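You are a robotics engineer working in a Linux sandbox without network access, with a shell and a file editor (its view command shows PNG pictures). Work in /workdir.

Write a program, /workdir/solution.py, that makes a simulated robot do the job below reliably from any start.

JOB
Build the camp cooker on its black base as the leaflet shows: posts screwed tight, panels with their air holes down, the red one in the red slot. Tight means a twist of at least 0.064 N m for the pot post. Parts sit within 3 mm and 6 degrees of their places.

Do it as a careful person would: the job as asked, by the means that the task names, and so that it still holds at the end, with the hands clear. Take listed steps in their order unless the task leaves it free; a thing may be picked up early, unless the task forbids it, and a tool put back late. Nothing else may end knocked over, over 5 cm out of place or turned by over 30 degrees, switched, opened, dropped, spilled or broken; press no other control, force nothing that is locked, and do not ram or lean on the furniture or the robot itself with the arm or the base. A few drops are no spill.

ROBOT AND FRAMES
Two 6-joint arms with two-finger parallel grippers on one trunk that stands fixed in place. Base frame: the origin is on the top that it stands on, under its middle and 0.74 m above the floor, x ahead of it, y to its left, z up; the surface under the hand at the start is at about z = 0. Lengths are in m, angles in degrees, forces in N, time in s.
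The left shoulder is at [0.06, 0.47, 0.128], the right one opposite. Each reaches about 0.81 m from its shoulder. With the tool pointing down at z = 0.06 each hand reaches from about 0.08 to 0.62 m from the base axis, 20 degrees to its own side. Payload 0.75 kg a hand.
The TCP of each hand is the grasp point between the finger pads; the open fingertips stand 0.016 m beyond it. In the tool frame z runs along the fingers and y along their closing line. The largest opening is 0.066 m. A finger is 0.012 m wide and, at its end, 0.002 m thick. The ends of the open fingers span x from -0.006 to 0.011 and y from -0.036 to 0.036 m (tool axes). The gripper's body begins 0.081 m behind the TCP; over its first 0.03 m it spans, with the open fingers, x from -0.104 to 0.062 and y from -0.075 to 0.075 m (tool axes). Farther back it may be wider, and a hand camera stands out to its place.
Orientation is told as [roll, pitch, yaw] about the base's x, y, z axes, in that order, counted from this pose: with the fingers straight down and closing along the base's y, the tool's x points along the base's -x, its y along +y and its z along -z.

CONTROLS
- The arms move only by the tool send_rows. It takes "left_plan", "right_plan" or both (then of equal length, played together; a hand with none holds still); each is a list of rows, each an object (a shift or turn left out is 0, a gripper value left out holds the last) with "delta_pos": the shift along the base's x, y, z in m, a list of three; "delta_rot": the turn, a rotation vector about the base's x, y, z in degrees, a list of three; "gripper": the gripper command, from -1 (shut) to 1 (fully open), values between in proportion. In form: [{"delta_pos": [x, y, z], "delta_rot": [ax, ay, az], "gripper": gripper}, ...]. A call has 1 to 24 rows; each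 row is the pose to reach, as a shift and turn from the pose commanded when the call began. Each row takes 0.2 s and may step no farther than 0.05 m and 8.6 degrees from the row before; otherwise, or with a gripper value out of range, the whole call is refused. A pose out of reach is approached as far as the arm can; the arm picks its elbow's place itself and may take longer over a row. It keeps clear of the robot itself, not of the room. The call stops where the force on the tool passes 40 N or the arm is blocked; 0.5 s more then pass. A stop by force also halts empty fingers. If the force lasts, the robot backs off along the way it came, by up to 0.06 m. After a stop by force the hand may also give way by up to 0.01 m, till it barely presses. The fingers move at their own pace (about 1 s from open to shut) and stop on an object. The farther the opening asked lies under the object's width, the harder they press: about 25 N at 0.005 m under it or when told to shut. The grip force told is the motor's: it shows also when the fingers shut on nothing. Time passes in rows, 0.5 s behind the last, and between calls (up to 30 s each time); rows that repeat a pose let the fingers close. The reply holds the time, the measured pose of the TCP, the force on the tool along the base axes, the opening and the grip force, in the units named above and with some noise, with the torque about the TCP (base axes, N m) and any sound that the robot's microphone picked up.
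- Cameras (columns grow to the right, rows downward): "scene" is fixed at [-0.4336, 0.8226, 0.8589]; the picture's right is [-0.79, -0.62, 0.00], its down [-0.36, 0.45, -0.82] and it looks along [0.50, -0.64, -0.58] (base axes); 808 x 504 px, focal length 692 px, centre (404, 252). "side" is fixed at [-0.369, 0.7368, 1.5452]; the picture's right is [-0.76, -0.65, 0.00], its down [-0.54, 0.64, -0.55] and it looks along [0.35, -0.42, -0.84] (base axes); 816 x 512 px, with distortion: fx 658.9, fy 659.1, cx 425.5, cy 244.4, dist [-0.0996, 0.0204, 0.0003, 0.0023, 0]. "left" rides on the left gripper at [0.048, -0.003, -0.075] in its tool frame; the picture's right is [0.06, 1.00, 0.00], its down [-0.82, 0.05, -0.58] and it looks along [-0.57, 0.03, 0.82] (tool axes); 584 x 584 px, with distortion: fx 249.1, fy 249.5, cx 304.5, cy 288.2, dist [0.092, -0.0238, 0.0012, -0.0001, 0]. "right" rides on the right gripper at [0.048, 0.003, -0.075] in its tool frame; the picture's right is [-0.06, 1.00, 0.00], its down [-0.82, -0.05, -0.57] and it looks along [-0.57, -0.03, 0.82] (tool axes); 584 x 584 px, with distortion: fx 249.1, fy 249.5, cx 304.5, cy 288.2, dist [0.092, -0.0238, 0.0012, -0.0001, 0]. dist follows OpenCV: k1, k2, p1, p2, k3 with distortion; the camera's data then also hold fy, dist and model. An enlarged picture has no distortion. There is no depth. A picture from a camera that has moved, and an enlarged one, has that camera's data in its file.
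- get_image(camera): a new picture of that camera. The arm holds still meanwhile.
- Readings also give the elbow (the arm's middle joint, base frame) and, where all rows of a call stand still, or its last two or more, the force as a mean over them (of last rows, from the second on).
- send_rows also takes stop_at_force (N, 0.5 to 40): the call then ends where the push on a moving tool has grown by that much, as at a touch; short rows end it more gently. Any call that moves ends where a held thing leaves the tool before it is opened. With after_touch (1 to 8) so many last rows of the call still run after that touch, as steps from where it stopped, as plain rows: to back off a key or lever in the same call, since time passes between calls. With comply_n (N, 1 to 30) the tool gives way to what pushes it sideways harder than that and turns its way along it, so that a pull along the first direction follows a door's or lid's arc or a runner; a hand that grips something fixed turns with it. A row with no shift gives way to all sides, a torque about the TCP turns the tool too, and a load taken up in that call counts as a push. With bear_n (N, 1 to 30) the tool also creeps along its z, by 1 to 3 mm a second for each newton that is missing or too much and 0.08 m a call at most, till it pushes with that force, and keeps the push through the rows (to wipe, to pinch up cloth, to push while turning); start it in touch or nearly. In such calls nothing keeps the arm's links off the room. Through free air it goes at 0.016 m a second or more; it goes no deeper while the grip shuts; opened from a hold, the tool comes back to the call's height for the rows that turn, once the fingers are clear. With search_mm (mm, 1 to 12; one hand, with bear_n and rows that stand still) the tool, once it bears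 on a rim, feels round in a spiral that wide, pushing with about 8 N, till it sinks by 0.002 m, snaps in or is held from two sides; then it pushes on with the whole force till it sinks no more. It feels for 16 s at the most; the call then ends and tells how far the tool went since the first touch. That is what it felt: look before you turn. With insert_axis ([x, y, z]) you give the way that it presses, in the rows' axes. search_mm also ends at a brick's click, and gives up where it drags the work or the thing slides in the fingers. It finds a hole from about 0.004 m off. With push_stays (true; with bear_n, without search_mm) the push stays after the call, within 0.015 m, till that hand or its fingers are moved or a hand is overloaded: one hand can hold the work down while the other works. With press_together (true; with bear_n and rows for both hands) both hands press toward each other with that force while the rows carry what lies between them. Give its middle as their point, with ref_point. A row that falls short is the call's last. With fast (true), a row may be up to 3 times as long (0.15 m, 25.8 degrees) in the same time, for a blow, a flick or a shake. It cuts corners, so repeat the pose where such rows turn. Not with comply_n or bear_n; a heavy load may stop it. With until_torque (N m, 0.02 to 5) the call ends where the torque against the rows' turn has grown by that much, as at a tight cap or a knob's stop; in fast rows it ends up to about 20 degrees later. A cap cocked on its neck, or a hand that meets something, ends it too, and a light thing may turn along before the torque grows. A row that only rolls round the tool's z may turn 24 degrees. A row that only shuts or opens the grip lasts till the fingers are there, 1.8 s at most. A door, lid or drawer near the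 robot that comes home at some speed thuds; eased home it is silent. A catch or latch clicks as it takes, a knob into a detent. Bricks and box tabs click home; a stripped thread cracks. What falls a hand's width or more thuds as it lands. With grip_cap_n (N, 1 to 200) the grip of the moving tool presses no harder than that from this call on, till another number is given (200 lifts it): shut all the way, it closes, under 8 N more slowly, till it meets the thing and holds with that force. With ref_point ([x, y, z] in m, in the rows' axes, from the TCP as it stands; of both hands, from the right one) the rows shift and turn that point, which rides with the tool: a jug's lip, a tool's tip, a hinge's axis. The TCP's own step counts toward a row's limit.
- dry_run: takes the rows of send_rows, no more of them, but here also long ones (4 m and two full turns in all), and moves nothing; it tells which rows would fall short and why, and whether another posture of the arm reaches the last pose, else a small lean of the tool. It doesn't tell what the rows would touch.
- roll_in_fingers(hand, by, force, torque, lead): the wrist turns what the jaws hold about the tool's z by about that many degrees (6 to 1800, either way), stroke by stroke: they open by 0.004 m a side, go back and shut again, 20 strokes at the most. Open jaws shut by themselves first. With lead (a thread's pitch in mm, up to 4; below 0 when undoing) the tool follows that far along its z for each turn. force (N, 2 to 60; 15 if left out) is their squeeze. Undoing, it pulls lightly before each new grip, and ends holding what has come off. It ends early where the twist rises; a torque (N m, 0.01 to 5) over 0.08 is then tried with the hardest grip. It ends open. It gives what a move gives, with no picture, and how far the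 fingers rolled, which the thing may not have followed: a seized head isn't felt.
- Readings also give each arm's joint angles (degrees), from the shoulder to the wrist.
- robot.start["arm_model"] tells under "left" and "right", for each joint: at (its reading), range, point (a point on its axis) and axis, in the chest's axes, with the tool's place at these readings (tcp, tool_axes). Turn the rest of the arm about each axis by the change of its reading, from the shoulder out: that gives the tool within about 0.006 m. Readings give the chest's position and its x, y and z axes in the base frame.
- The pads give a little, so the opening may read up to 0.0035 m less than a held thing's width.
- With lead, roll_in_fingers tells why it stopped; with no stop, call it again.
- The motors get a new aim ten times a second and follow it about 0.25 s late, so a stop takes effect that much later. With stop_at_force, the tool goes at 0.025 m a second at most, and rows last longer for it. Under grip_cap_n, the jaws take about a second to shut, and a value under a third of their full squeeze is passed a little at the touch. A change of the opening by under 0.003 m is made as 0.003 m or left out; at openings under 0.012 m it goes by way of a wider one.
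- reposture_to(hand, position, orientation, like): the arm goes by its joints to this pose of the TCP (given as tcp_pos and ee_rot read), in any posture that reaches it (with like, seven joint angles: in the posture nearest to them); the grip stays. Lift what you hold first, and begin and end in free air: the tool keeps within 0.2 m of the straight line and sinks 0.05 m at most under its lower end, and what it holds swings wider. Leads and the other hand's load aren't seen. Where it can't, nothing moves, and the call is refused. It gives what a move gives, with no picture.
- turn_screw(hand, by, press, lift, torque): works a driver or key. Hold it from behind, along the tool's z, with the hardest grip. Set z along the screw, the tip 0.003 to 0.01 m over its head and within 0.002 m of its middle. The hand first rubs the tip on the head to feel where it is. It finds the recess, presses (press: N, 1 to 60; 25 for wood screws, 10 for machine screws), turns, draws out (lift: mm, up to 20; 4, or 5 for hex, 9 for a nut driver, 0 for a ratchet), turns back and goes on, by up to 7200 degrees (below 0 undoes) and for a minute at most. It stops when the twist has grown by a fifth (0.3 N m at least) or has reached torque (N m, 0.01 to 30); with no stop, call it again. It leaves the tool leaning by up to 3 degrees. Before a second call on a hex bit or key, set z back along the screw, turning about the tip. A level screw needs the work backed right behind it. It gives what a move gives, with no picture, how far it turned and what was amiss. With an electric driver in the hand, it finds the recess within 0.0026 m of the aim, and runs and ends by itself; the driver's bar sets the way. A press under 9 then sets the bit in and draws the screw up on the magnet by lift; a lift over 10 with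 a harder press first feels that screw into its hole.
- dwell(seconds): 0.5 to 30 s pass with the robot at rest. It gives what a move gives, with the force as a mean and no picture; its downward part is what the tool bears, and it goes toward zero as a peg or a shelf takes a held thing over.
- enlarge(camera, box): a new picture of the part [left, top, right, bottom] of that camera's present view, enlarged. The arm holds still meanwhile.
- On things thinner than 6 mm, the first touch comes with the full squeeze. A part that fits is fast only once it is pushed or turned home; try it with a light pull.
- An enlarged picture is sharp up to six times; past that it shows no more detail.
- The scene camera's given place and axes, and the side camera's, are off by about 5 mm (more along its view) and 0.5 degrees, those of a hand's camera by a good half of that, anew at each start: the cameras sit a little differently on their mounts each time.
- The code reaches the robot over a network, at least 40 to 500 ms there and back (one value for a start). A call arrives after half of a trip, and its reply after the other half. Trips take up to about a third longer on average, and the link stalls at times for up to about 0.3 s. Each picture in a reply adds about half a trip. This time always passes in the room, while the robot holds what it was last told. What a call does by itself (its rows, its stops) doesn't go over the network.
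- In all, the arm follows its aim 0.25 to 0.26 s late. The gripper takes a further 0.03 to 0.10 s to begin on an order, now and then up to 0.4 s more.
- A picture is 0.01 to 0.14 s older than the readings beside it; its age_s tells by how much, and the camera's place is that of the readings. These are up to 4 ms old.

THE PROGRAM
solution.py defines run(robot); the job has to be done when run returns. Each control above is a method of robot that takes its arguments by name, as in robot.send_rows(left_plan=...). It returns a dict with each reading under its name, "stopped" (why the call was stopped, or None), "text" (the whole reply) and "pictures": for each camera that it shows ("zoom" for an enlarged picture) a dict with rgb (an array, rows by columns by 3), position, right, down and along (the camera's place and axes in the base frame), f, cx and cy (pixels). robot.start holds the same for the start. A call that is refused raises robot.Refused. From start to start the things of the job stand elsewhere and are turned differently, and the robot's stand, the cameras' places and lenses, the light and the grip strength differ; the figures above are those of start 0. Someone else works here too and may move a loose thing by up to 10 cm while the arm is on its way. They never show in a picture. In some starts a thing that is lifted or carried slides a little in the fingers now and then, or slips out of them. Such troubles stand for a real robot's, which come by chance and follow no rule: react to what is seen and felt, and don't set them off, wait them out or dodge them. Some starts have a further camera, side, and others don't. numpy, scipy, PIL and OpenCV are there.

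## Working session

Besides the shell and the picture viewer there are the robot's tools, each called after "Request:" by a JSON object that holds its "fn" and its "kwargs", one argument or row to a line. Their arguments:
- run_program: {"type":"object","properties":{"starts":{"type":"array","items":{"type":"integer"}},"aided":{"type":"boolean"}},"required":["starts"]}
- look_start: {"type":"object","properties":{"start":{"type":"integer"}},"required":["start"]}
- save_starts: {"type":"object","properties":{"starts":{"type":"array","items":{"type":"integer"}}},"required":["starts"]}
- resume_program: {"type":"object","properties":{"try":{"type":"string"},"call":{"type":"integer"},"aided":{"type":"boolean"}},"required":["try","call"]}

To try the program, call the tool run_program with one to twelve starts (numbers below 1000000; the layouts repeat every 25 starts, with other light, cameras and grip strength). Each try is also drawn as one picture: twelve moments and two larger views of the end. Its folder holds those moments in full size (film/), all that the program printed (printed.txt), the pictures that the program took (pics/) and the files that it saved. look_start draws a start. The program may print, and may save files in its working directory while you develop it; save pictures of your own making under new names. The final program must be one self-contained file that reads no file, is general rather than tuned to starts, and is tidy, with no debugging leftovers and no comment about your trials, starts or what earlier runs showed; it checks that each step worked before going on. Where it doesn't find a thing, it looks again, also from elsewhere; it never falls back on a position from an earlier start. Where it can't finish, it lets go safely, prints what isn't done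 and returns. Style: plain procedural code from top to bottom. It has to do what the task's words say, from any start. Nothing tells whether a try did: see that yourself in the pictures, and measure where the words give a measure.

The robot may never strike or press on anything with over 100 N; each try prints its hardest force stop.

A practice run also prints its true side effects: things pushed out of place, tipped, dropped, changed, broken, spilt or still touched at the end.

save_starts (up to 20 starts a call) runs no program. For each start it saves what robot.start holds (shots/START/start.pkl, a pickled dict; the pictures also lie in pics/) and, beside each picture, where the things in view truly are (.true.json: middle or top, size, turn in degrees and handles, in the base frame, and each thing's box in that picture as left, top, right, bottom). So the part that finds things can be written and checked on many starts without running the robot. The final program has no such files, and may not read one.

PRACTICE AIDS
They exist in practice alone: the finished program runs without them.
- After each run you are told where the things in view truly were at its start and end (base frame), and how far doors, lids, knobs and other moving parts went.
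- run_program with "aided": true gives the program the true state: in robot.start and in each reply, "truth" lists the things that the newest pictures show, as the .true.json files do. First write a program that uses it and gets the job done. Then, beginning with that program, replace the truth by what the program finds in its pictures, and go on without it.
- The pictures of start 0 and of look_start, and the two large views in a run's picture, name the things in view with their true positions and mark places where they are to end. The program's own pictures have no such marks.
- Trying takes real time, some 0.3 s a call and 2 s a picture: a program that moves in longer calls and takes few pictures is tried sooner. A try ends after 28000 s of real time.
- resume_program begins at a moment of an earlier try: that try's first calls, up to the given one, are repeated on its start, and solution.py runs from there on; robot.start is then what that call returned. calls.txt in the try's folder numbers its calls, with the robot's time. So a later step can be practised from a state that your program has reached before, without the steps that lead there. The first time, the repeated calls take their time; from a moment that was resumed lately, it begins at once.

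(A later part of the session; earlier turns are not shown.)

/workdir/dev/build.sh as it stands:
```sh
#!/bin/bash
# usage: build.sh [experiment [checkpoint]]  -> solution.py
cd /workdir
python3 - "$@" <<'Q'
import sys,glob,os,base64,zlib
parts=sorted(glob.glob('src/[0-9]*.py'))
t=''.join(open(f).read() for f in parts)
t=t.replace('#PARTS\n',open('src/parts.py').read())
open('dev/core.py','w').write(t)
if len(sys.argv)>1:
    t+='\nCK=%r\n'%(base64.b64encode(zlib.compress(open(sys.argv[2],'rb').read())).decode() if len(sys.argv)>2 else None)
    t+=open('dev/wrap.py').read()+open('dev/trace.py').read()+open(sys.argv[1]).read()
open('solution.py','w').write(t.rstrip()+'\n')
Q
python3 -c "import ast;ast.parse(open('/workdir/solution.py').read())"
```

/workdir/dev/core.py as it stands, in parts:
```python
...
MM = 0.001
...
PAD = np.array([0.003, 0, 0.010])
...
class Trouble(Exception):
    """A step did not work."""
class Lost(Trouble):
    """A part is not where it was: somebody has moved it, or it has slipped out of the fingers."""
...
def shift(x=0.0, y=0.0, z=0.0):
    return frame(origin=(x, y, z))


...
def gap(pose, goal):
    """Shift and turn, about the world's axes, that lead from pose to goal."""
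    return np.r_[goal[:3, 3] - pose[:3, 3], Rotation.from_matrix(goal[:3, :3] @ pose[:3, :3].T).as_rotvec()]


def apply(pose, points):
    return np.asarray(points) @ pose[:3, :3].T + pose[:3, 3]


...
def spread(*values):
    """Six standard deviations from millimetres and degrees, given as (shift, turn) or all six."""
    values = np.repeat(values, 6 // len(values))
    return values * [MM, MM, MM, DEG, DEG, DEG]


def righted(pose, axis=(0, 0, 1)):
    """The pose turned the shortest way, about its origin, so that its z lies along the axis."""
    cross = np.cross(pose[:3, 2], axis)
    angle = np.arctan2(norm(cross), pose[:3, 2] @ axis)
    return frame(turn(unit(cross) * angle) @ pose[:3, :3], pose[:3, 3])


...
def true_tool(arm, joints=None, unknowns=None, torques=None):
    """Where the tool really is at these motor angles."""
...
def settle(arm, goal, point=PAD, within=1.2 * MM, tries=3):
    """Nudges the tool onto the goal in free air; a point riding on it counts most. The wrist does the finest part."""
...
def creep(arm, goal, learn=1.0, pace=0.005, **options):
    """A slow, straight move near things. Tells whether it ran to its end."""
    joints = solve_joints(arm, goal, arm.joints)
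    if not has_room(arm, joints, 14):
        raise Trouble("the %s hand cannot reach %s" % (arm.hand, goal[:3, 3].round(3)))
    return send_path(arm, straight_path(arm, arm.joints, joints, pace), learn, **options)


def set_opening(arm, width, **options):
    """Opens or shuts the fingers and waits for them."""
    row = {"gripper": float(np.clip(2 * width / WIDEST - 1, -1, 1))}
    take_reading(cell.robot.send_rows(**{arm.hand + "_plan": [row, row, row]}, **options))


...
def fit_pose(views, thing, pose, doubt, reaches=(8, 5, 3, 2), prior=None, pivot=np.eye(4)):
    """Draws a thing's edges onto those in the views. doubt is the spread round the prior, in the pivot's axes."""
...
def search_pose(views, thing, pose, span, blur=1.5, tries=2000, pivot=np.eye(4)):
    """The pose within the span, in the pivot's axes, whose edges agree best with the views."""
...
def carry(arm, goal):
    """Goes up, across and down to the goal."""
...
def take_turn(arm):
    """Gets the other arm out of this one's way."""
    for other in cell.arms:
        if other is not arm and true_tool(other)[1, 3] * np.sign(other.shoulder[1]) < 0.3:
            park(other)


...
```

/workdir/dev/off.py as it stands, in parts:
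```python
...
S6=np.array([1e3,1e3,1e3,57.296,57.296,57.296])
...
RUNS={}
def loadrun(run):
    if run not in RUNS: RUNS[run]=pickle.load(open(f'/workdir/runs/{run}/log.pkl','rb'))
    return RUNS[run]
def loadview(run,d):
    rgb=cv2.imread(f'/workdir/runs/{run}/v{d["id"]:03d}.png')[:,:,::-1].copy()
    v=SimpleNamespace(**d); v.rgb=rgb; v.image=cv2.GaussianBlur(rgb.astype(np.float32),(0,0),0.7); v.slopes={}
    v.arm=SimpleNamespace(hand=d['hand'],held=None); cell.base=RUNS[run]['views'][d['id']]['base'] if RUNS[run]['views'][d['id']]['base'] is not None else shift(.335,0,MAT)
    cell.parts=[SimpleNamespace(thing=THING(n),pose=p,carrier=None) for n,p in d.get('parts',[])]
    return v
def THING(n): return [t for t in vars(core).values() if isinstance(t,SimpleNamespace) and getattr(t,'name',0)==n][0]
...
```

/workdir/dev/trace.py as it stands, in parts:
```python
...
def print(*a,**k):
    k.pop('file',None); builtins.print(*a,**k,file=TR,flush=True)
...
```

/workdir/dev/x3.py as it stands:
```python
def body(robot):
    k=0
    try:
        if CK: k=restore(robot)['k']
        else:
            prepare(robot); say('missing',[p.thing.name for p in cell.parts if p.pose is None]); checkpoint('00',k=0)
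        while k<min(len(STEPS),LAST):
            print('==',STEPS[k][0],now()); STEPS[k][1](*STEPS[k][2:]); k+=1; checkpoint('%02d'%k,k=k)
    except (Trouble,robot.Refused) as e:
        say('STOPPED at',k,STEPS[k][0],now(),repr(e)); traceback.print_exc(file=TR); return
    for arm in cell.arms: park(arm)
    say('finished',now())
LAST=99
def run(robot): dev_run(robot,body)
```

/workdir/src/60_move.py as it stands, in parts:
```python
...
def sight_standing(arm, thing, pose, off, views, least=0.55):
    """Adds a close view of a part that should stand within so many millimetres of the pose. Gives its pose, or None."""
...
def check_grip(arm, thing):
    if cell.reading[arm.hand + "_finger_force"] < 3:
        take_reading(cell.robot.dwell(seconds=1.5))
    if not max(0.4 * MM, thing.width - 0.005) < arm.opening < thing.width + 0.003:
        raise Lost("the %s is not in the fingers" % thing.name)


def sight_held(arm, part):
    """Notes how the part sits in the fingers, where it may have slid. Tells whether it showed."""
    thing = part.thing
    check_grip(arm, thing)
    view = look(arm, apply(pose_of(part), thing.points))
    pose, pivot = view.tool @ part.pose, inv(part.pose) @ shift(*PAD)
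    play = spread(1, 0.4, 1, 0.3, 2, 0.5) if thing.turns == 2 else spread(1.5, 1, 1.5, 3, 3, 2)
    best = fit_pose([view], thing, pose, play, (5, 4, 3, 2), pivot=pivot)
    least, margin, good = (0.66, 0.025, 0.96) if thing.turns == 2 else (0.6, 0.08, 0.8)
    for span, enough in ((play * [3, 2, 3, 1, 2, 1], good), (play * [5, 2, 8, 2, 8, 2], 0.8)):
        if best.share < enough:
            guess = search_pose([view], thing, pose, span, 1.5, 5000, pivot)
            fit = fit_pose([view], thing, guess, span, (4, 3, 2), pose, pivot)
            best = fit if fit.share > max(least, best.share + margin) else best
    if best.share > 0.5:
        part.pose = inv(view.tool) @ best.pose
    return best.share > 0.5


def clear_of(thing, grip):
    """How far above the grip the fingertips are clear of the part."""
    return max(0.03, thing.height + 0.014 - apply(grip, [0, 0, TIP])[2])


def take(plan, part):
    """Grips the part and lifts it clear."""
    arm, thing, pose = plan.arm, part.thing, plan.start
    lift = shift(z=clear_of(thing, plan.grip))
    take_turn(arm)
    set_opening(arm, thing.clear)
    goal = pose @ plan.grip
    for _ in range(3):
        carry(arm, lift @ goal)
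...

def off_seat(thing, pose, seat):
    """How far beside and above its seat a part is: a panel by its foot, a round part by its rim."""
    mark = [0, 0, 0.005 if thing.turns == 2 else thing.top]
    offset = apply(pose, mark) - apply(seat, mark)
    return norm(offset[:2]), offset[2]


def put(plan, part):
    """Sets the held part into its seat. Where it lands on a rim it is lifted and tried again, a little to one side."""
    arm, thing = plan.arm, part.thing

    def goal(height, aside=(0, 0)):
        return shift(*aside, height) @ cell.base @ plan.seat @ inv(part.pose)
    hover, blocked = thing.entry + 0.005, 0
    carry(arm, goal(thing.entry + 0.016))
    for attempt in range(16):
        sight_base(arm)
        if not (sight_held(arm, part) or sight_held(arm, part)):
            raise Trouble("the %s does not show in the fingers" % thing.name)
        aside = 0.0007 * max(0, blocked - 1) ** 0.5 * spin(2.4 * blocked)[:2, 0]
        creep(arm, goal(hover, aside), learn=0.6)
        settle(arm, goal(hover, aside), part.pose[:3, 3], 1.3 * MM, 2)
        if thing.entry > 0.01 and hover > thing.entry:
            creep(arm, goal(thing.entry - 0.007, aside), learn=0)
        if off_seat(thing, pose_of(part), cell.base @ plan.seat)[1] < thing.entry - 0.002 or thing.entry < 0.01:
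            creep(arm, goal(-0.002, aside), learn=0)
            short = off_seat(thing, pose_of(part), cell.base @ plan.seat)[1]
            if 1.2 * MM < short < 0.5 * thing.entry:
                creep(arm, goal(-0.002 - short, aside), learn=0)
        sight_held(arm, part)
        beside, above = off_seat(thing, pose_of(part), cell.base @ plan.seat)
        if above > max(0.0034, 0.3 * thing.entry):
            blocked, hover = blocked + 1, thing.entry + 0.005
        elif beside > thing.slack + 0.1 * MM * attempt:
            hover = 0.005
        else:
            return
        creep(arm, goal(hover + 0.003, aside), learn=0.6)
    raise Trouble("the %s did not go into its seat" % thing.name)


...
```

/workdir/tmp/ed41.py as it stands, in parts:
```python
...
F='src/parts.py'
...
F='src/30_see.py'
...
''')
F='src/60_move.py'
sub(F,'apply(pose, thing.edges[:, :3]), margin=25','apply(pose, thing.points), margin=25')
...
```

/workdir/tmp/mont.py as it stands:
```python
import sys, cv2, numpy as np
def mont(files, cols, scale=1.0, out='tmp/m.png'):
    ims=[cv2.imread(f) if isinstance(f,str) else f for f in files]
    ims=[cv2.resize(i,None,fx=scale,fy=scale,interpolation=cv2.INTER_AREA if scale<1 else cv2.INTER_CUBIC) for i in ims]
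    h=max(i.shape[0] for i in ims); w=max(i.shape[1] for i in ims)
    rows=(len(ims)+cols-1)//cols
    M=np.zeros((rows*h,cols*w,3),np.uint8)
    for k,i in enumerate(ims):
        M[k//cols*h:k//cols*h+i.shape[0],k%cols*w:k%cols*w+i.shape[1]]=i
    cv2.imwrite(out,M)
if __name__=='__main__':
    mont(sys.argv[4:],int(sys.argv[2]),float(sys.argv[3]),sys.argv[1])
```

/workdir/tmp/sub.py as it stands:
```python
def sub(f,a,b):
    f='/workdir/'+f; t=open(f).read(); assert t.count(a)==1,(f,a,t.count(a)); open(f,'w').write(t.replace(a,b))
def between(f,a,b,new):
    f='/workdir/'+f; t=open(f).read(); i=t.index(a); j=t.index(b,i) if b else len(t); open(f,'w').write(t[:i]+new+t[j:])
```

```bash
cd /workdir && for f in runs/03[234]*/trace.txt; do awk -v f=$f '/^== tall panel at -60/{p=1} /^== tall panel at -120/{p=0} p&&/^ take|^ put/{s=s" | "($1=="take"? $6" "$8 : $4" "$5)} END{print substr(f,6,13), substr(s,1,130)}' $f; done; cat dev/planchk.py; cat tmp/sub.py; cat dev/off.py
```

```text
032_start100/  | left 2.7 | [-39.0 67.5 | right 7.4 | [39.0 -67.5
032_start103/  | left 2.9 | [-39.0 67.5 | right 9.9 | [39.0 -67.5
032_start105/ 
032_start106/  | left 2.8 | [-39.0 67.5 | right 6.4 | [39.0 -67.5
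032_start109/ 
032_start113/  | left 4.6 | [-39.0 -67.5 | right 4.5 | [39.0 -67.5
032_start120/  | left 2.9 | [-39.0 67.5 | right 18.3 | [39.0 -67.5
032_start123/  | left 2.9 | [-39.0 67.5 | right 28.6 | [39.0 -67.5
033_start126/  | left 3.0 | [-39.0 67.5 | right 5.6 | [39.0 -67.5
033_start127/  | left 3.0 | [-39.0 67.5 | right 27.8 | [39.0 -67.5
033_start129/  | left 4.3 | [-39.0 -67.5 | right 27.2 | [39.0 -67.5
033_start132/  | left 3.1 | [-39.0 67.5 | right 9.5 | [39.0 -67.5
033_start133/  | left 3.2 | [-39.0 67.5 | right 9.6 | [39.0 -67.5
033_start135/  | left 3.0 | [-39.0 67.5 | right 5.5 | [39.0 -67.5
033_start136/  | left 3.0 | [-39.0 67.5 | right 18.0 | [39.0 -67.5
033_start137/  | left 2.8 | [-39.0 67.5 | right 6.5 | [39.0 -67.5
034_start139/  | left 2.9 | [-39.0 67.5 | right 28.3 | [39.0 -67.5
034_start140/  | left 3.0 | [-39.0 67.5 | right 26.3 | [39.0 -67.5 | left 2.9 | left 2.9 | left 2.9 | left 2.9 | left 2.9 | left 2.9
034_start141/  | left 3.0 | [-39.0 67.5 | right 33.7 | [39.0 -67.5
034_start142/  | left 3.2 | [-39.0 67.5 | right 27.4 | [39.0 -67.5
034_start143/  | left 4.5 | [-39.0 -67.5 | right 6.3 | [39.0 -67.5
034_start144/  | left 2.9 | [-39.0 67.5 | right 23.7 | [39.0 -67.5
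034_start146/  | left 2.8 | [-39.0 67.5 | right 5.6 | [39.0 -67.5
034_start147/  | left 4.4 | [-39.0 -67.5 | right 4.4 | [39.0 -67.5
034_start148/  | left 3.1 | [-39.0 67.5 | right 9.0 | [39.0 -67.5
034_start149/  | left 3.0 | [-39.0 67.5 | right 5.7 | [39.0 -67.5
034_start152/  | left 3.1 | [-39.0 67.5 | right 6.3 | [39.0 -67.5
034_start158/  | left 3.0 | [-39.0 67.5 | right 28.4 | [39.0 -67.5
from off import *
import json,time
NAMES={'pot post':POST,'priming pan':PAN,'red can stove':STOVE,'copper filler cover':COVER,'pot ring':RING,'tall windscreen panel':TALL_PANEL,'low windscreen panel':RED_PANEL,'blue brew pot':POT,'blue brew lid':LID}
def setup(k):
    st=pickle.load(open(f'/workdir/shots/{k}/start.pkl','rb')); cell.left,cell.right=cell.arms=[new_arm(st,h) for h in('left','right')]
    T={}
    for f in ('scene','side','left','right'):
        try: J=json.load(open(f'/workdir/shots/{k}/pics/000_{f}.true.json'))
        except FileNotFoundError: continue
        for t in J['things']: T[(t['name'],tuple(t['centre']))]=t
    cell.parts=[]
    for t in T.values():
        c=t['centre']
        if t['name']=='cooker base': cell.base=shift(c[0],c[1],MAT)
        else:
            th=NAMES[t['name']]; P=shift(c[0],c[1],c[2]-t['size'][2]/2)@spin((t['yaw']+(90 if th is RING else 180 if th is POT else 0))*DEG)
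            if th is POT: P=P@shift(0.0145)
            cell.parts.append(SimpleNamespace(thing=th,pose=P,carrier=None))
slot=lambda a: spin(a*DEG)@shift(SLOT_RADIUS,0,PLATE)@spin(90*DEG)
SEATS=[(POST,spin(a*DEG)@shift(STUD_RADIUS,0,PLATE)) for a in(-120,0,120)]+[(PAN,shift(z=PLATE)),(STOVE,shift(z=PLATE+.0024)),(COVER,shift(z=PLATE+.0414)),(RING,shift(z=PLATE+.0695))]+[(TALL_PANEL,slot(a)) for a in(-60,-120,0,60,120)]+[(RED_PANEL,slot(180)),(POT,shift(z=PLATE+.0733)@spin(90*DEG)),(LID,shift(z=PLATE+.135))]
def describe(arm,T,th,w,part):
    q=posture(arm,T); return f'head {bearing(-T[:3,0])/DEG:5.0f} tilt {180-tilt_of(T)/DEG:3.0f} elb {q[2]/DEG:3.0f} roll {q[5]/DEG:4.0f} room {np.sort(clearances(apply(T,hand_points(w)),obstacles(part)))[:3]*1e3}'
if __name__=='__main__':
  for k in sys.argv[1:]:
    setup(k); print('start',k,cell.base[:2,3],len(cell.parts))
    for th,seat in SEATS:
        c=[p for p in cell.parts if p.thing is th and p.carrier is None]
        if not c: continue
        part=min(c,key=lambda p:p.pose[1,3]); t=time.time(); pl=plan_move(part,seat,cell.arms)
        if pl is None: print(th.name,'NONE')
        else: print(f'{th.name:10s} {pl.arm.hand:5s} cost {pl.cost:5.1f} pick',describe(pl.arm,pl.start@pl.grip,th,th.clear,part),'| put',describe(pl.arm,cell.base@pl.seat@pl.grip,th,min(th.width+.008,WIDEST),part),f'{time.time()-t:.1f}s')
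        part.pose,part.carrier=seat,'base'
def sub(f,a,b):
    f='/workdir/'+f; t=open(f).read(); assert t.count(a)==1,(f,a,t.count(a)); open(f,'w').write(t.replace(a,b))
def between(f,a,b,new):
    f='/workdir/'+f; t=open(f).read(); i=t.index(a); j=t.index(b,i) if b else len(t); open(f,'w').write(t[:i]+new+t[j:])
import pickle,sys,numpy as np,cv2
sys.path.insert(0,'/workdir/dev'); sys.path.insert(0,'/workdir/tmp')
import core
from core import *
from mont import mont
np.set_printoptions(precision=2,suppress=True,linewidth=220)
S6=np.array([1e3,1e3,1e3,57.296,57.296,57.296])
cell.parts=[]
RUNS={}
def loadrun(run):
    if run not in RUNS: RUNS[run]=pickle.load(open(f'/workdir/runs/{run}/log.pkl','rb'))
    return RUNS[run]
def loadview(run,d):
    rgb=cv2.imread(f'/workdir/runs/{run}/v{d["id"]:03d}.png')[:,:,::-1].copy()
    v=SimpleNamespace(**d); v.rgb=rgb; v.image=cv2.GaussianBlur(rgb.astype(np.float32),(0,0),0.7); v.slopes={}
    v.arm=SimpleNamespace(hand=d['hand'],held=None); cell.base=RUNS[run]['views'][d['id']]['base'] if RUNS[run]['views'][d['id']]['base'] is not None else shift(.335,0,MAT)
    cell.parts=[SimpleNamespace(thing=THING(n),pose=p,carrier=None) for n,p in d.get('parts',[])]
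    return v
def THING(n): return [t for t in vars(core).values() if isinstance(t,SimpleNamespace) and getattr(t,'name',0)==n][0]
def dots(img,uv,col=(0,255,0),r=20):
    for u in uv:
        if np.all(np.abs(u)<3000): cv2.circle(img,(int(u[0]*16),int(u[1]*16)),r,col,-1,cv2.LINE_AA,4)
    return img
def overlay(v,thing,pose,img=None,col=(0,255,0)):
    img=v.rgb[:,:,::-1].copy() if img is None else img; E=showing(v,thing,pose)
    return dots(img,edge_spots(v,pose,E)[0],col) if len(E) else img
def sheet(ims,cols,scale,out='/workdir/tmp/m.png'):
    ims=[cv2.resize(i,None,fx=scale,fy=scale,interpolation=cv2.INTER_AREA) for i in ims]
    while len(ims)%cols: ims.append(ims[0]*0)
    cv2.imwrite(out,np.vstack([np.hstack(ims[i:i+cols]) for i in range(0,len(ims),cols)]))
```

```bash
cd /workdir/tmp && cat > e40.py <<'E'
from sub import *
between('src/60_move.py','def take(plan, part):','def off_seat','''def hover(plan, thing, pose):
    """Brings the open hand over a part at this pose."""
    take_turn(plan.arm)
    set_opening(plan.arm, thing.clear)
    carry(plan.arm, shift(z=clear_of(thing, plan.grip)) @ pose @ plan.grip)


def grasp(plan, part):
    """Sights the part from close by, gets the fingers round it and shuts them. A leaning panel is met half way."""
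    arm, thing, pose = plan.arm, part.thing, plan.start
    lift = shift(z=clear_of(thing, plan.grip))
    hover(plan, thing, pose)
    for _ in range(3):
        pose = sight_standing(arm, thing, pose, 4, [])
        if pose is None:
            raise Lost("the %s is not where it was" % thing.name)
        part.pose, part.carrier = pose, None
        if thing.turns == 2:
            pose = righted(pose @ shift(z=0.55 * thing.top)) @ shift(z=-0.55 * thing.top)
        goal = pose @ plan.grip
        if norm(gap(true_tool(arm), goal)[:2]) < 0.005:
            break
        carry(arm, lift @ goal)
    creep(arm, goal, learn=0.5)
    settle(arm, goal)
    if norm(apply(inv(true_tool(arm)) @ goal, PAD) - PAD) > 0.005:
        creep(arm, lift @ goal)
        raise Trouble("the fingers did not get round the %s" % thing.name)
    set_opening(arm, 0, grip_cap_n=thing.squeeze)
    plan.start, plan.gripped = part.pose, true_tool(arm)
    x, _, z = apply(inv(plan.gripped) @ goal, PAD) - PAD
    part.pose, part.carrier = shift(x, 0, z) @ inv(plan.grip), arm.hand
    check_grip(arm, thing)


def take(plan, part):
    """Grips the part and lifts it clear."""
    grasp(plan, part)
    creep(plan.arm, shift(z=0.03) @ plan.gripped, pace=0.008)
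    sight_held(plan.arm, part)


''')
sub('src/60_move.py','''    hover, blocked = thing.entry + 0.005, 0
''','''    height, blocked = thing.entry + 0.005, 0
''')
sub('src/60_move.py','''    def goal(height, aside=(0, 0)):
        return shift(*aside, height) @''','''    def goal(z, aside=(0, 0)):
        return shift(*aside, z) @''')
sub('src/60_move.py','''        creep(arm, goal(hover, aside), learn=0.6)
        settle(arm, goal(hover, aside), part.pose[:3, 3], 1.3 * MM, 2)
        if thing.entry > 0.01 and hover > thing.entry:''','''        creep(arm, goal(height, aside), learn=0.6)
        settle(arm, goal(height, aside), part.pose[:3, 3], 1.3 * MM, 2)
        if thing.entry > 0.01 and height > thing.entry:''')
sub('src/60_move.py','blocked, hover = blocked + 1','blocked, height = blocked + 1')
sub('src/60_move.py','            hover = 0.005\n','            height = 0.005\n')
sub('src/60_move.py','goal(hover + 0.003, aside)','goal(height + 0.003, aside)')
sub('src/60_move.py','''    for span, enough in ((play * [3, 2, 3, 1, 2, 1], good), (play * [5, 2, 8, 2, 8, 2], 0.8)):
        if best.share < enough:
            guess = search_pose([view], thing, pose, span, 1.5, 5000, pivot)
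''','''    for scales, enough, tries in (([3, 2, 3, 1, 2, 1], good, 5000), ([5, 2, 9, 2, 8, 2], 0.8, 5000), ([9, 2, 16, 4, 10, 2], 0.7, 20000)):
        if best.share < enough:
            span = play * scales
            guess = search_pose([view], thing, pose, span, 1.5, tries, pivot)
''')
E
python3 e40.py && cd .. && grep -n "def sight_held" -A22 src/60_move.py
```

```text
48:def sight_held(arm, part):
49-    """Notes how the part sits in the fingers, where it may have slid. Tells whether it showed."""
50-    thing = part.thing
51-    check_grip(arm, thing)
52-    view = look(arm, apply(pose_of(part), thing.points))
53-    pose, pivot = view.tool @ part.pose, inv(part.pose) @ shift(*PAD)
54-    play = spread(1, 0.4, 1, 0.3, 2, 0.5) if thing.turns == 2 else spread(1.5, 1, 1.5, 3, 3, 2)
55-    best = fit_pose([view], thing, pose, play, (5, 4, 3, 2), pivot=pivot)
56-    least, margin, good = (0.66, 0.025, 0.96) if thing.turns == 2 else (0.6, 0.08, 0.8)
57-    for scales, enough, tries in (([3, 2, 3, 1, 2, 1], good, 5000), ([5, 2, 9, 2, 8, 2], 0.8, 5000), ([9, 2, 16, 4, 10, 2], 0.7, 20000)):
58-        if best.share < enough:
59-            span = play * scales
60-            guess = search_pose([view], thing, pose, span, 1.5, tries, pivot)
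61-            fit = fit_pose([view], thing, guess, span, (4, 3, 2), pose, pivot)
62-            best = fit if fit.share > max(least, best.share + margin) else best
63-    if best.share > 0.5:
64-        part.pose = inv(view.tool) @ best.pose
65-    return best.share > 0.5
66-
67-
68-def clear_of(thing, grip):
69-    """How far above the grip the fingertips are clear of the part."""
70-    return max(0.03, thing.height + 0.014 - apply(grip, [0, 0, TIP])[2])
```

```bash
cd /workdir && cat > tmp/held3.py <<'E'
import sys,glob; sys.path.insert(0,'/workdir/dev')
from off import *
for f in sorted(sum([glob.glob(f'/workdir/runs/{r}_start*/log.pkl') for r in sys.argv[1:]],[])):
    run=f.split('/')[-2]; d=loadrun(run); F=d['fits']; n=0
    for i,f in enumerate(F):
        th=THING(f['thing']) if f['thing']!='finger' else None
        if th is None or not hasattr(th,'turns'): continue
        play = spread(1, 0.4, 1, 0.3, 2, 0.5) if th.turns == 2 else spread(1.5, 1, 1.5, 3, 3, 2)
        if not np.allclose(f['doubt'],play): continue
        same=[g for g in F[i:i+3] if g['views'][0]['id']==f['views'][0]['id']]
        least, margin = (0.66, 0.025) if th.turns == 2 else (0.6, 0.08)
        best=same[0]
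        for g in same[1:]:
            if g['share']>max(least,best['share']+margin): best=g
        n+=1
        if best['share']>=(0.9 if th.turns==2 else 0.7): continue
        v=loadview(run,f['views'][0]); out=[]
        for sc,tries in (([5,2,9,2,8,2],5000),([9,2,16,4,10,2],20000)):
            span=play*sc
            g=search_pose([v],th,f['pose0'],span,1.5,tries,f['pivot']); fit=fit_pose([v],th,g,span,(4,3,2),f['pose0'],f['pivot'])
            out.append(f"{fit.share:.2f}"+(f" CHANGE {gap(best['pose'],fit.pose)*S6}" if fit.share>max(least,best['share']+margin) else ''))
        if 'CHANGE' in ''.join(out) or best['share']<0.6: print(run,f['n'],th.name,f"{best['share']:.2f}",out,flush=True)
    RUNS.clear()
E
dev/build.sh dev/x3.py; (python3 tmp/held3.py 033 > tmp/h33.txt &  python3 tmp/held3.py 034 > tmp/h34.txt; wait); cat tmp/h33.txt tmp/h34.txt | cut -c1-200
```

```text
033_start126 321 pot 0.64 ['0.83 CHANGE [-0.22 -0.04 -0.14 -0.06  0.18 -0.09]', '0.64']
033_start126 325 pot 0.59 ['0.82 CHANGE [-0.2  -0.05 -0.18 -0.05  0.18 -0.18]', '0.81 CHANGE [-0.21 -0.05 -0.17 -0.05  0.19 -0.04]']
033_start126 328 pot 0.60 ['0.78 CHANGE [-0.18 -0.06 -0.31 -0.07  0.19 -0.16]', '0.79 CHANGE [-0.19 -0.06 -0.31 -0.07  0.2  -0.18]']
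033_start126 342 pot 0.61 ['0.82 CHANGE [-0.2  -0.06 -0.13 -0.1   0.16 -0.27]', '0.63']
033_start126 346 pot 0.59 ['0.84 CHANGE [-0.19 -0.07 -0.14 -0.09  0.15 -0.23]', '0.86 CHANGE [-0.19 -0.07 -0.14 -0.08  0.16 -0.22]']
033_start126 349 pot 0.61 ['0.81 CHANGE [-0.21 -0.08 -0.18 -0.13  0.19  0.07]', '0.78 CHANGE [-0.21 -0.09 -0.19 -0.13  0.19  0.06]']
033_start126 359 lid 0.56 ['0.77 CHANGE [ 0.29  0.27 -0.87  1.04 -0.19  0.25]', '0.77 CHANGE [ 0.29  0.27 -0.87  1.03 -0.18  0.27]']
033_start126 363 lid 0.55 ['0.81 CHANGE [ 0.29  0.18 -0.8   0.93 -0.48  0.22]', '0.81 CHANGE [ 0.3   0.17 -0.81  0.93 -0.48  0.37]']
033_start126 366 lid 0.49 ['0.78 CHANGE [ 0.35  0.23 -0.88  1.09 -0.46  0.24]', '0.79 CHANGE [ 0.35  0.23 -0.88  1.08 -0.47  0.38]']
033_start127 269 tall panel 0.88 ['0.98 CHANGE [ 3.53 -1.85 -2.06 -0.91 -1.79  0.06]', '0.83']
033_start127 338 pot 0.60 ['0.85 CHANGE [-0.19 -0.06 -0.1  -0.11  0.15  3.97]', '0.63']
033_start127 342 pot 0.65 ['0.74 CHANGE [-0.18 -0.05 -0.25 -0.08  0.2   0.41]', '0.79 CHANGE [-0.19 -0.05 -0.23 -0.08  0.2   1.05]']
033_start127 345 pot 0.64 ['0.71', '0.82 CHANGE [-0.2  -0.09 -0.15 -0.21  0.18  3.97]']
033_start129 501 pot 0.67 ['0.56', '0.91 CHANGE [-0.07 -0.18 -0.17 -0.18  0.07 -0.22]']
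033_start129 505 pot 0.70 ['0.89 CHANGE [-0.06 -0.17 -0.27 -0.21  0.06  0.17]', '0.89 CHANGE [-0.07 -0.17 -0.26 -0.21  0.07  0.17]']
033_start129 508 pot 0.67 ['0.85 CHANGE [-0.07 -0.21 -0.33 -0.23  0.05  0.23]', '0.87 CHANGE [-0.08 -0.2  -0.32 -0.23  0.07 -0.23]']
033_start129 528 lid 0.55 ['0.84 CHANGE [-0.02 -0.31 -0.7  -1.38  0.26 -0.18]', '0.84 CHANGE [-0.02 -0.31 -0.7  -1.37  0.26 -0.24]']
033_start129 532 lid 0.47 ['0.72 CHANGE [-0.24 -0.15 -0.87 -1.8   0.28 -0.18]', '0.83 CHANGE [-0.11 -0.36 -0.77 -1.32  0.58 -0.28]']
033_start129 535 lid 0.47 ['0.72 CHANGE [-0.24 -0.16 -0.86 -1.78  0.26 -0.17]', '0.82 CHANGE [-0.11 -0.37 -0.77 -1.3   0.55 -0.27]']
033_start129 548 lid 0.18 ['0.81 CHANGE [ 1.27 -1.14 -0.35 -1.08 -1.21  0.02]', '0.81 CHANGE [ 1.27 -1.14 -0.35 -1.08 -1.21  0.08]']
033_start129 552 lid 0.41 ['0.80 CHANGE [ 0.29 -0.16  0.23  0.12  1.17 -0.14]', '0.81 CHANGE [ 0.3  -0.16  0.22  0.1   1.19 -0.09]']
033_start129 555 lid 0.39 ['0.61 CHANGE [ 0.15  0.08  0.14 -0.38  0.96 -0.16]', '0.64 CHANGE [ 0.16  0.08  0.14 -0.41  1.02 -0.12]']
033_start129 598 lid 0.54 ['0.83 CHANGE [-0.13  0.08  0.21 -0.1   0.05 -0.02]', '0.83 CHANGE [-0.13  0.09  0.21 -0.1   0.06  0.01]']
033_start129 602 lid 0.50 ['0.79 CHANGE [-0.08  0.13  0.19 -0.    0.02 -0.  ]', '0.79 CHANGE [-0.08  0.13  0.19 -0.02  0.03 -0.02]']
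033_start129 605 lid 0.51 ['0.80 CHANGE [-0.08  0.13  0.18 -0.02 -0.   -0.  ]', '0.79 CHANGE [-0.08  0.13  0.18 -0.01 -0.02 -0.01]']
033_start129 608 lid 0.50 ['0.80 CHANGE [-0.09  0.12  0.19  0.02 -0.07  0.01]', '0.81 CHANGE [-0.09  0.12  0.19  0.03 -0.08  0.03]']
033_start132 331 pot 0.69 ['0.89 CHANGE [-0.26  0.03 -0.23  0.    0.36  5.38]', '0.75']
033_start132 335 pot 0.68 ['0.85 CHANGE [-0.21 -0.03 -0.23 -0.02  0.3   1.04]', '0.83 CHANGE [-0.21 -0.05 -0.17 -0.05  0.3  -0.97]']
033_start132 338 pot 0.69 ['0.78 CHANGE [-0.21 -0.04 -0.31 -0.    0.36  0.34]', '0.84 CHANGE [-0.21 -0.03 -0.31 -0.    0.35  0.97]']
033_start132 348 lid 0.53 ['0.71 CHANGE [-0.08  0.15  0.15 -0.05  0.02 -0.02]', '0.71 CHANGE [-0.08  0.16  0.14 -0.03  0.01 -0.08]']
033_start132 352 lid 0.62 ['0.76 CHANGE [-0.09  0.16  0.18  0.01 -0.    0.  ]', '0.76 CHANGE [-0.09  0.16  0.18  0.01  0.   -0.  ]']
033_start132 355 lid 0.58 ['0.74 CHANGE [-0.08  0.14  0.1  -0.02 -0.04  0.01]', '0.73 CHANGE [-0.08  0.14  0.1  -0.01 -0.03  0.01]']
033_start133 322 pot 0.67 ['0.88 CHANGE [-0.22 -0.07 -0.2  -0.08  0.19 -0.32]', '0.89 CHANGE [-0.22 -0.07 -0.21 -0.08  0.19 -0.32]']
033_start133 326 pot 0.67 ['0.89 CHANGE [-0.18 -0.07 -0.21 -0.09  0.18 -0.15]', '0.88 CHANGE [-0.19 -0.07 -0.22 -0.09  0.18 -0.15]']
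033_start133 329 pot 0.70 ['0.90 CHANGE [-0.22 -0.06 -0.24 -0.09  0.22  0.17]', '0.90 CHANGE [-0.23 -0.06 -0.24 -0.09  0.23  0.17]']
033_start135 353 pot 0.65 ['0.85 CHANGE [-0.23 -0.04 -0.14 -0.05  0.2  -0.03]', '0.86 CHANGE [-0.23 -0.04 -0.15 -0.05  0.2  -0.03]']
033_start135 357 pot 0.62 ['0.83 CHANGE [-0.21 -0.01 -0.27 -0.    0.21 -0.07]', '0.83 CHANGE [-0.21 -0.02 -0.28 -0.    0.21 -0.07]']
033_start135 360 pot 0.60 ['0.84 CHANGE [-0.2  -0.04 -0.31 -0.03  0.22 -0.13]', '0.83 CHANGE [-0.2  -0.05 -0.33 -0.03  0.22 -0.12]']
033_start135 370 lid 0.57 ['0.73 CHANGE [-0.16  0.07  0.15 -0.03 -0.01 -0.  ]', '0.74 CHANGE [-0.16  0.07  0.14 -0.03 -0.    0.02]']
033_start135 374 lid 0.55 ['0.80 CHANGE [-0.1   0.14  0.18 -0.02  0.02 -0.01]', '0.80 CHANGE [-0.1   0.14  0.17 -0.03  0.01 -0.03]']
033_start135 377 lid 0.54 ['0.79 CHANGE [-0.08  0.16  0.2   0.03 -0.06  0.02]', '0.79 CHANGE [-0.08  0.15  0.2   0.02 -0.07  0.01]']
033_start136 332 pot 0.63 ['0.85 CHANGE [-0.25 -0.04 -0.2  -0.06  0.22 -0.02]', '0.85 CHANGE [-0.25 -0.04 -0.2  -0.06  0.22 -0.02]']
033_start136 336 pot 0.63 ['0.86 CHANGE [-0.2  -0.05 -0.23 -0.05  0.2  -0.07]', '0.85 CHANGE [-0.2  -0.05 -0.22 -0.05  0.2  -0.07]']
033_start136 339 pot 0.64 ['0.87 CHANGE [-0.21 -0.07 -0.26 -0.09  0.21 -0.23]', '0.87 CHANGE [-0.2  -0.07 -0.27 -0.09  0.21 -0.22]']
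033_start136 349 lid 0.46 ['0.62 CHANGE [-0.11  0.02  0.08  0.03 -0.09  0.04]', '0.77 CHANGE [ 0.25 -0.04  0.23  0.27  0.83 -0.08]']
033_start136 353 lid 0.61 ['0.80 CHANGE [-0.1   0.17  0.17 -0.02  0.03 -0.01]', '0.79 CHANGE [-0.1   0.17  0.17 -0.02  0.03  0.05]']
033_start136 356 lid 0.58 ['0.79 CHANGE [-0.1   0.15  0.14 -0.01 -0.   -0.  ]', '0.79 CHANGE [-0.1   0.16  0.15 -0.01  0.01 -0.02]']
033_start137 250 tall panel 0.85 ['0.88 CHANGE [ 0.26  0.05 -2.04 -0.08  0.27 -0.01]', '0.87']
033_start137 280 red panel 0.66 ['0.73 CHANGE [-2.6  -0.17  1.65  0.03 -3.66 -0.1 ]', '0.63']
033_start137 322 pot 0.65 ['0.86 CHANGE [-0.21 -0.04 -0.15 -0.07  0.18 -0.04]', '0.84 CHANGE [-0.2  -0.05 -0.17 -0.1   0.18 -0.06]']
033_start137 326 pot 0.68 ['0.87 CHANGE [-0.22 -0.03 -0.12  0.01  0.26 -0.2 ]', '0.87 CHANGE [-0.23 -0.03 -0.12  0.01  0.26 -0.17]']
033_start137 339 lid 0.45 ['0.73 CHANGE [-0.47  0.05 -0.25 -0.96 -0.7  -0.05]', '0.73 CHANGE [-0.48  0.05 -0.24 -0.94 -0.7  -0.04]']
033_start137 343 lid 0.58 ['0.77 CHANGE [-0.28  0.24 -0.82  0.98  0.83 -0.04]', '0.77 CHANGE [-0.27  0.23 -0.82  0.98  0.84 -0.03]']
033_start137 346 lid 0.56 ['0.79 CHANGE [-0.37 -0.02 -0.85  0.33  1.31 -0.23]', '0.79 CHANGE [-0.38 -0.02 -0.84  0.33  1.3  -0.24]']
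034_start139 152 pan 0.59 ['0.67 CHANGE [ 0.44 12.19 -8.38 26.38 -0.21  0.77]', '0.62']
034_start140 225 tall panel 0.37 ['0.55', '0.53']
034_start140 229 tall panel 0.29 ['0.60', '0.78 CHANGE [-3.09 -3.78 13.77 -5.15  5.88 -0.31]']
034_start140 232 tall panel 0.31 ['0.59', '0.60']
034_start141 213 tall panel 0.86 ['0.92 CHANGE [ 0.4   1.36  0.53  0.88 -0.22 -0.02]', '0.92 CHANGE [ 0.59  1.97  0.53  1.29 -0.34 -0.04]']
034_start143 249 tall panel 0.79 ['0.79', '0.91 CHANGE [-2.95  0.07  0.03  0.05  1.98 -0.1 ]']
034_start149 224 tall panel 0.84 ['0.86 CHANGE [-0.18  0.37  0.13  0.19 -0.    0.02]', '0.94 CHANGE [-1.58 -1.87  0.2  -1.34  0.91  0.09]']
034_start152 317 pot 0.63 ['0.41', '0.86 CHANGE [ 2.25 -1.55  1.64 -0.92 -1.36 -0.51]']
034_start158 282 red panel 0.86 ['0.91 CHANGE [-0.1   0.19  0.15  0.17  0.12  0.02]', '0.91 CHANGE [-0.12  0.18  0.14  0.16  0.14 -0.  ]']
034_start158 318 pot 0.29 ['0.84 CHANGE [-1.94 -1.74 -0.41  0.03  1.8   3.09]', '0.31']
```

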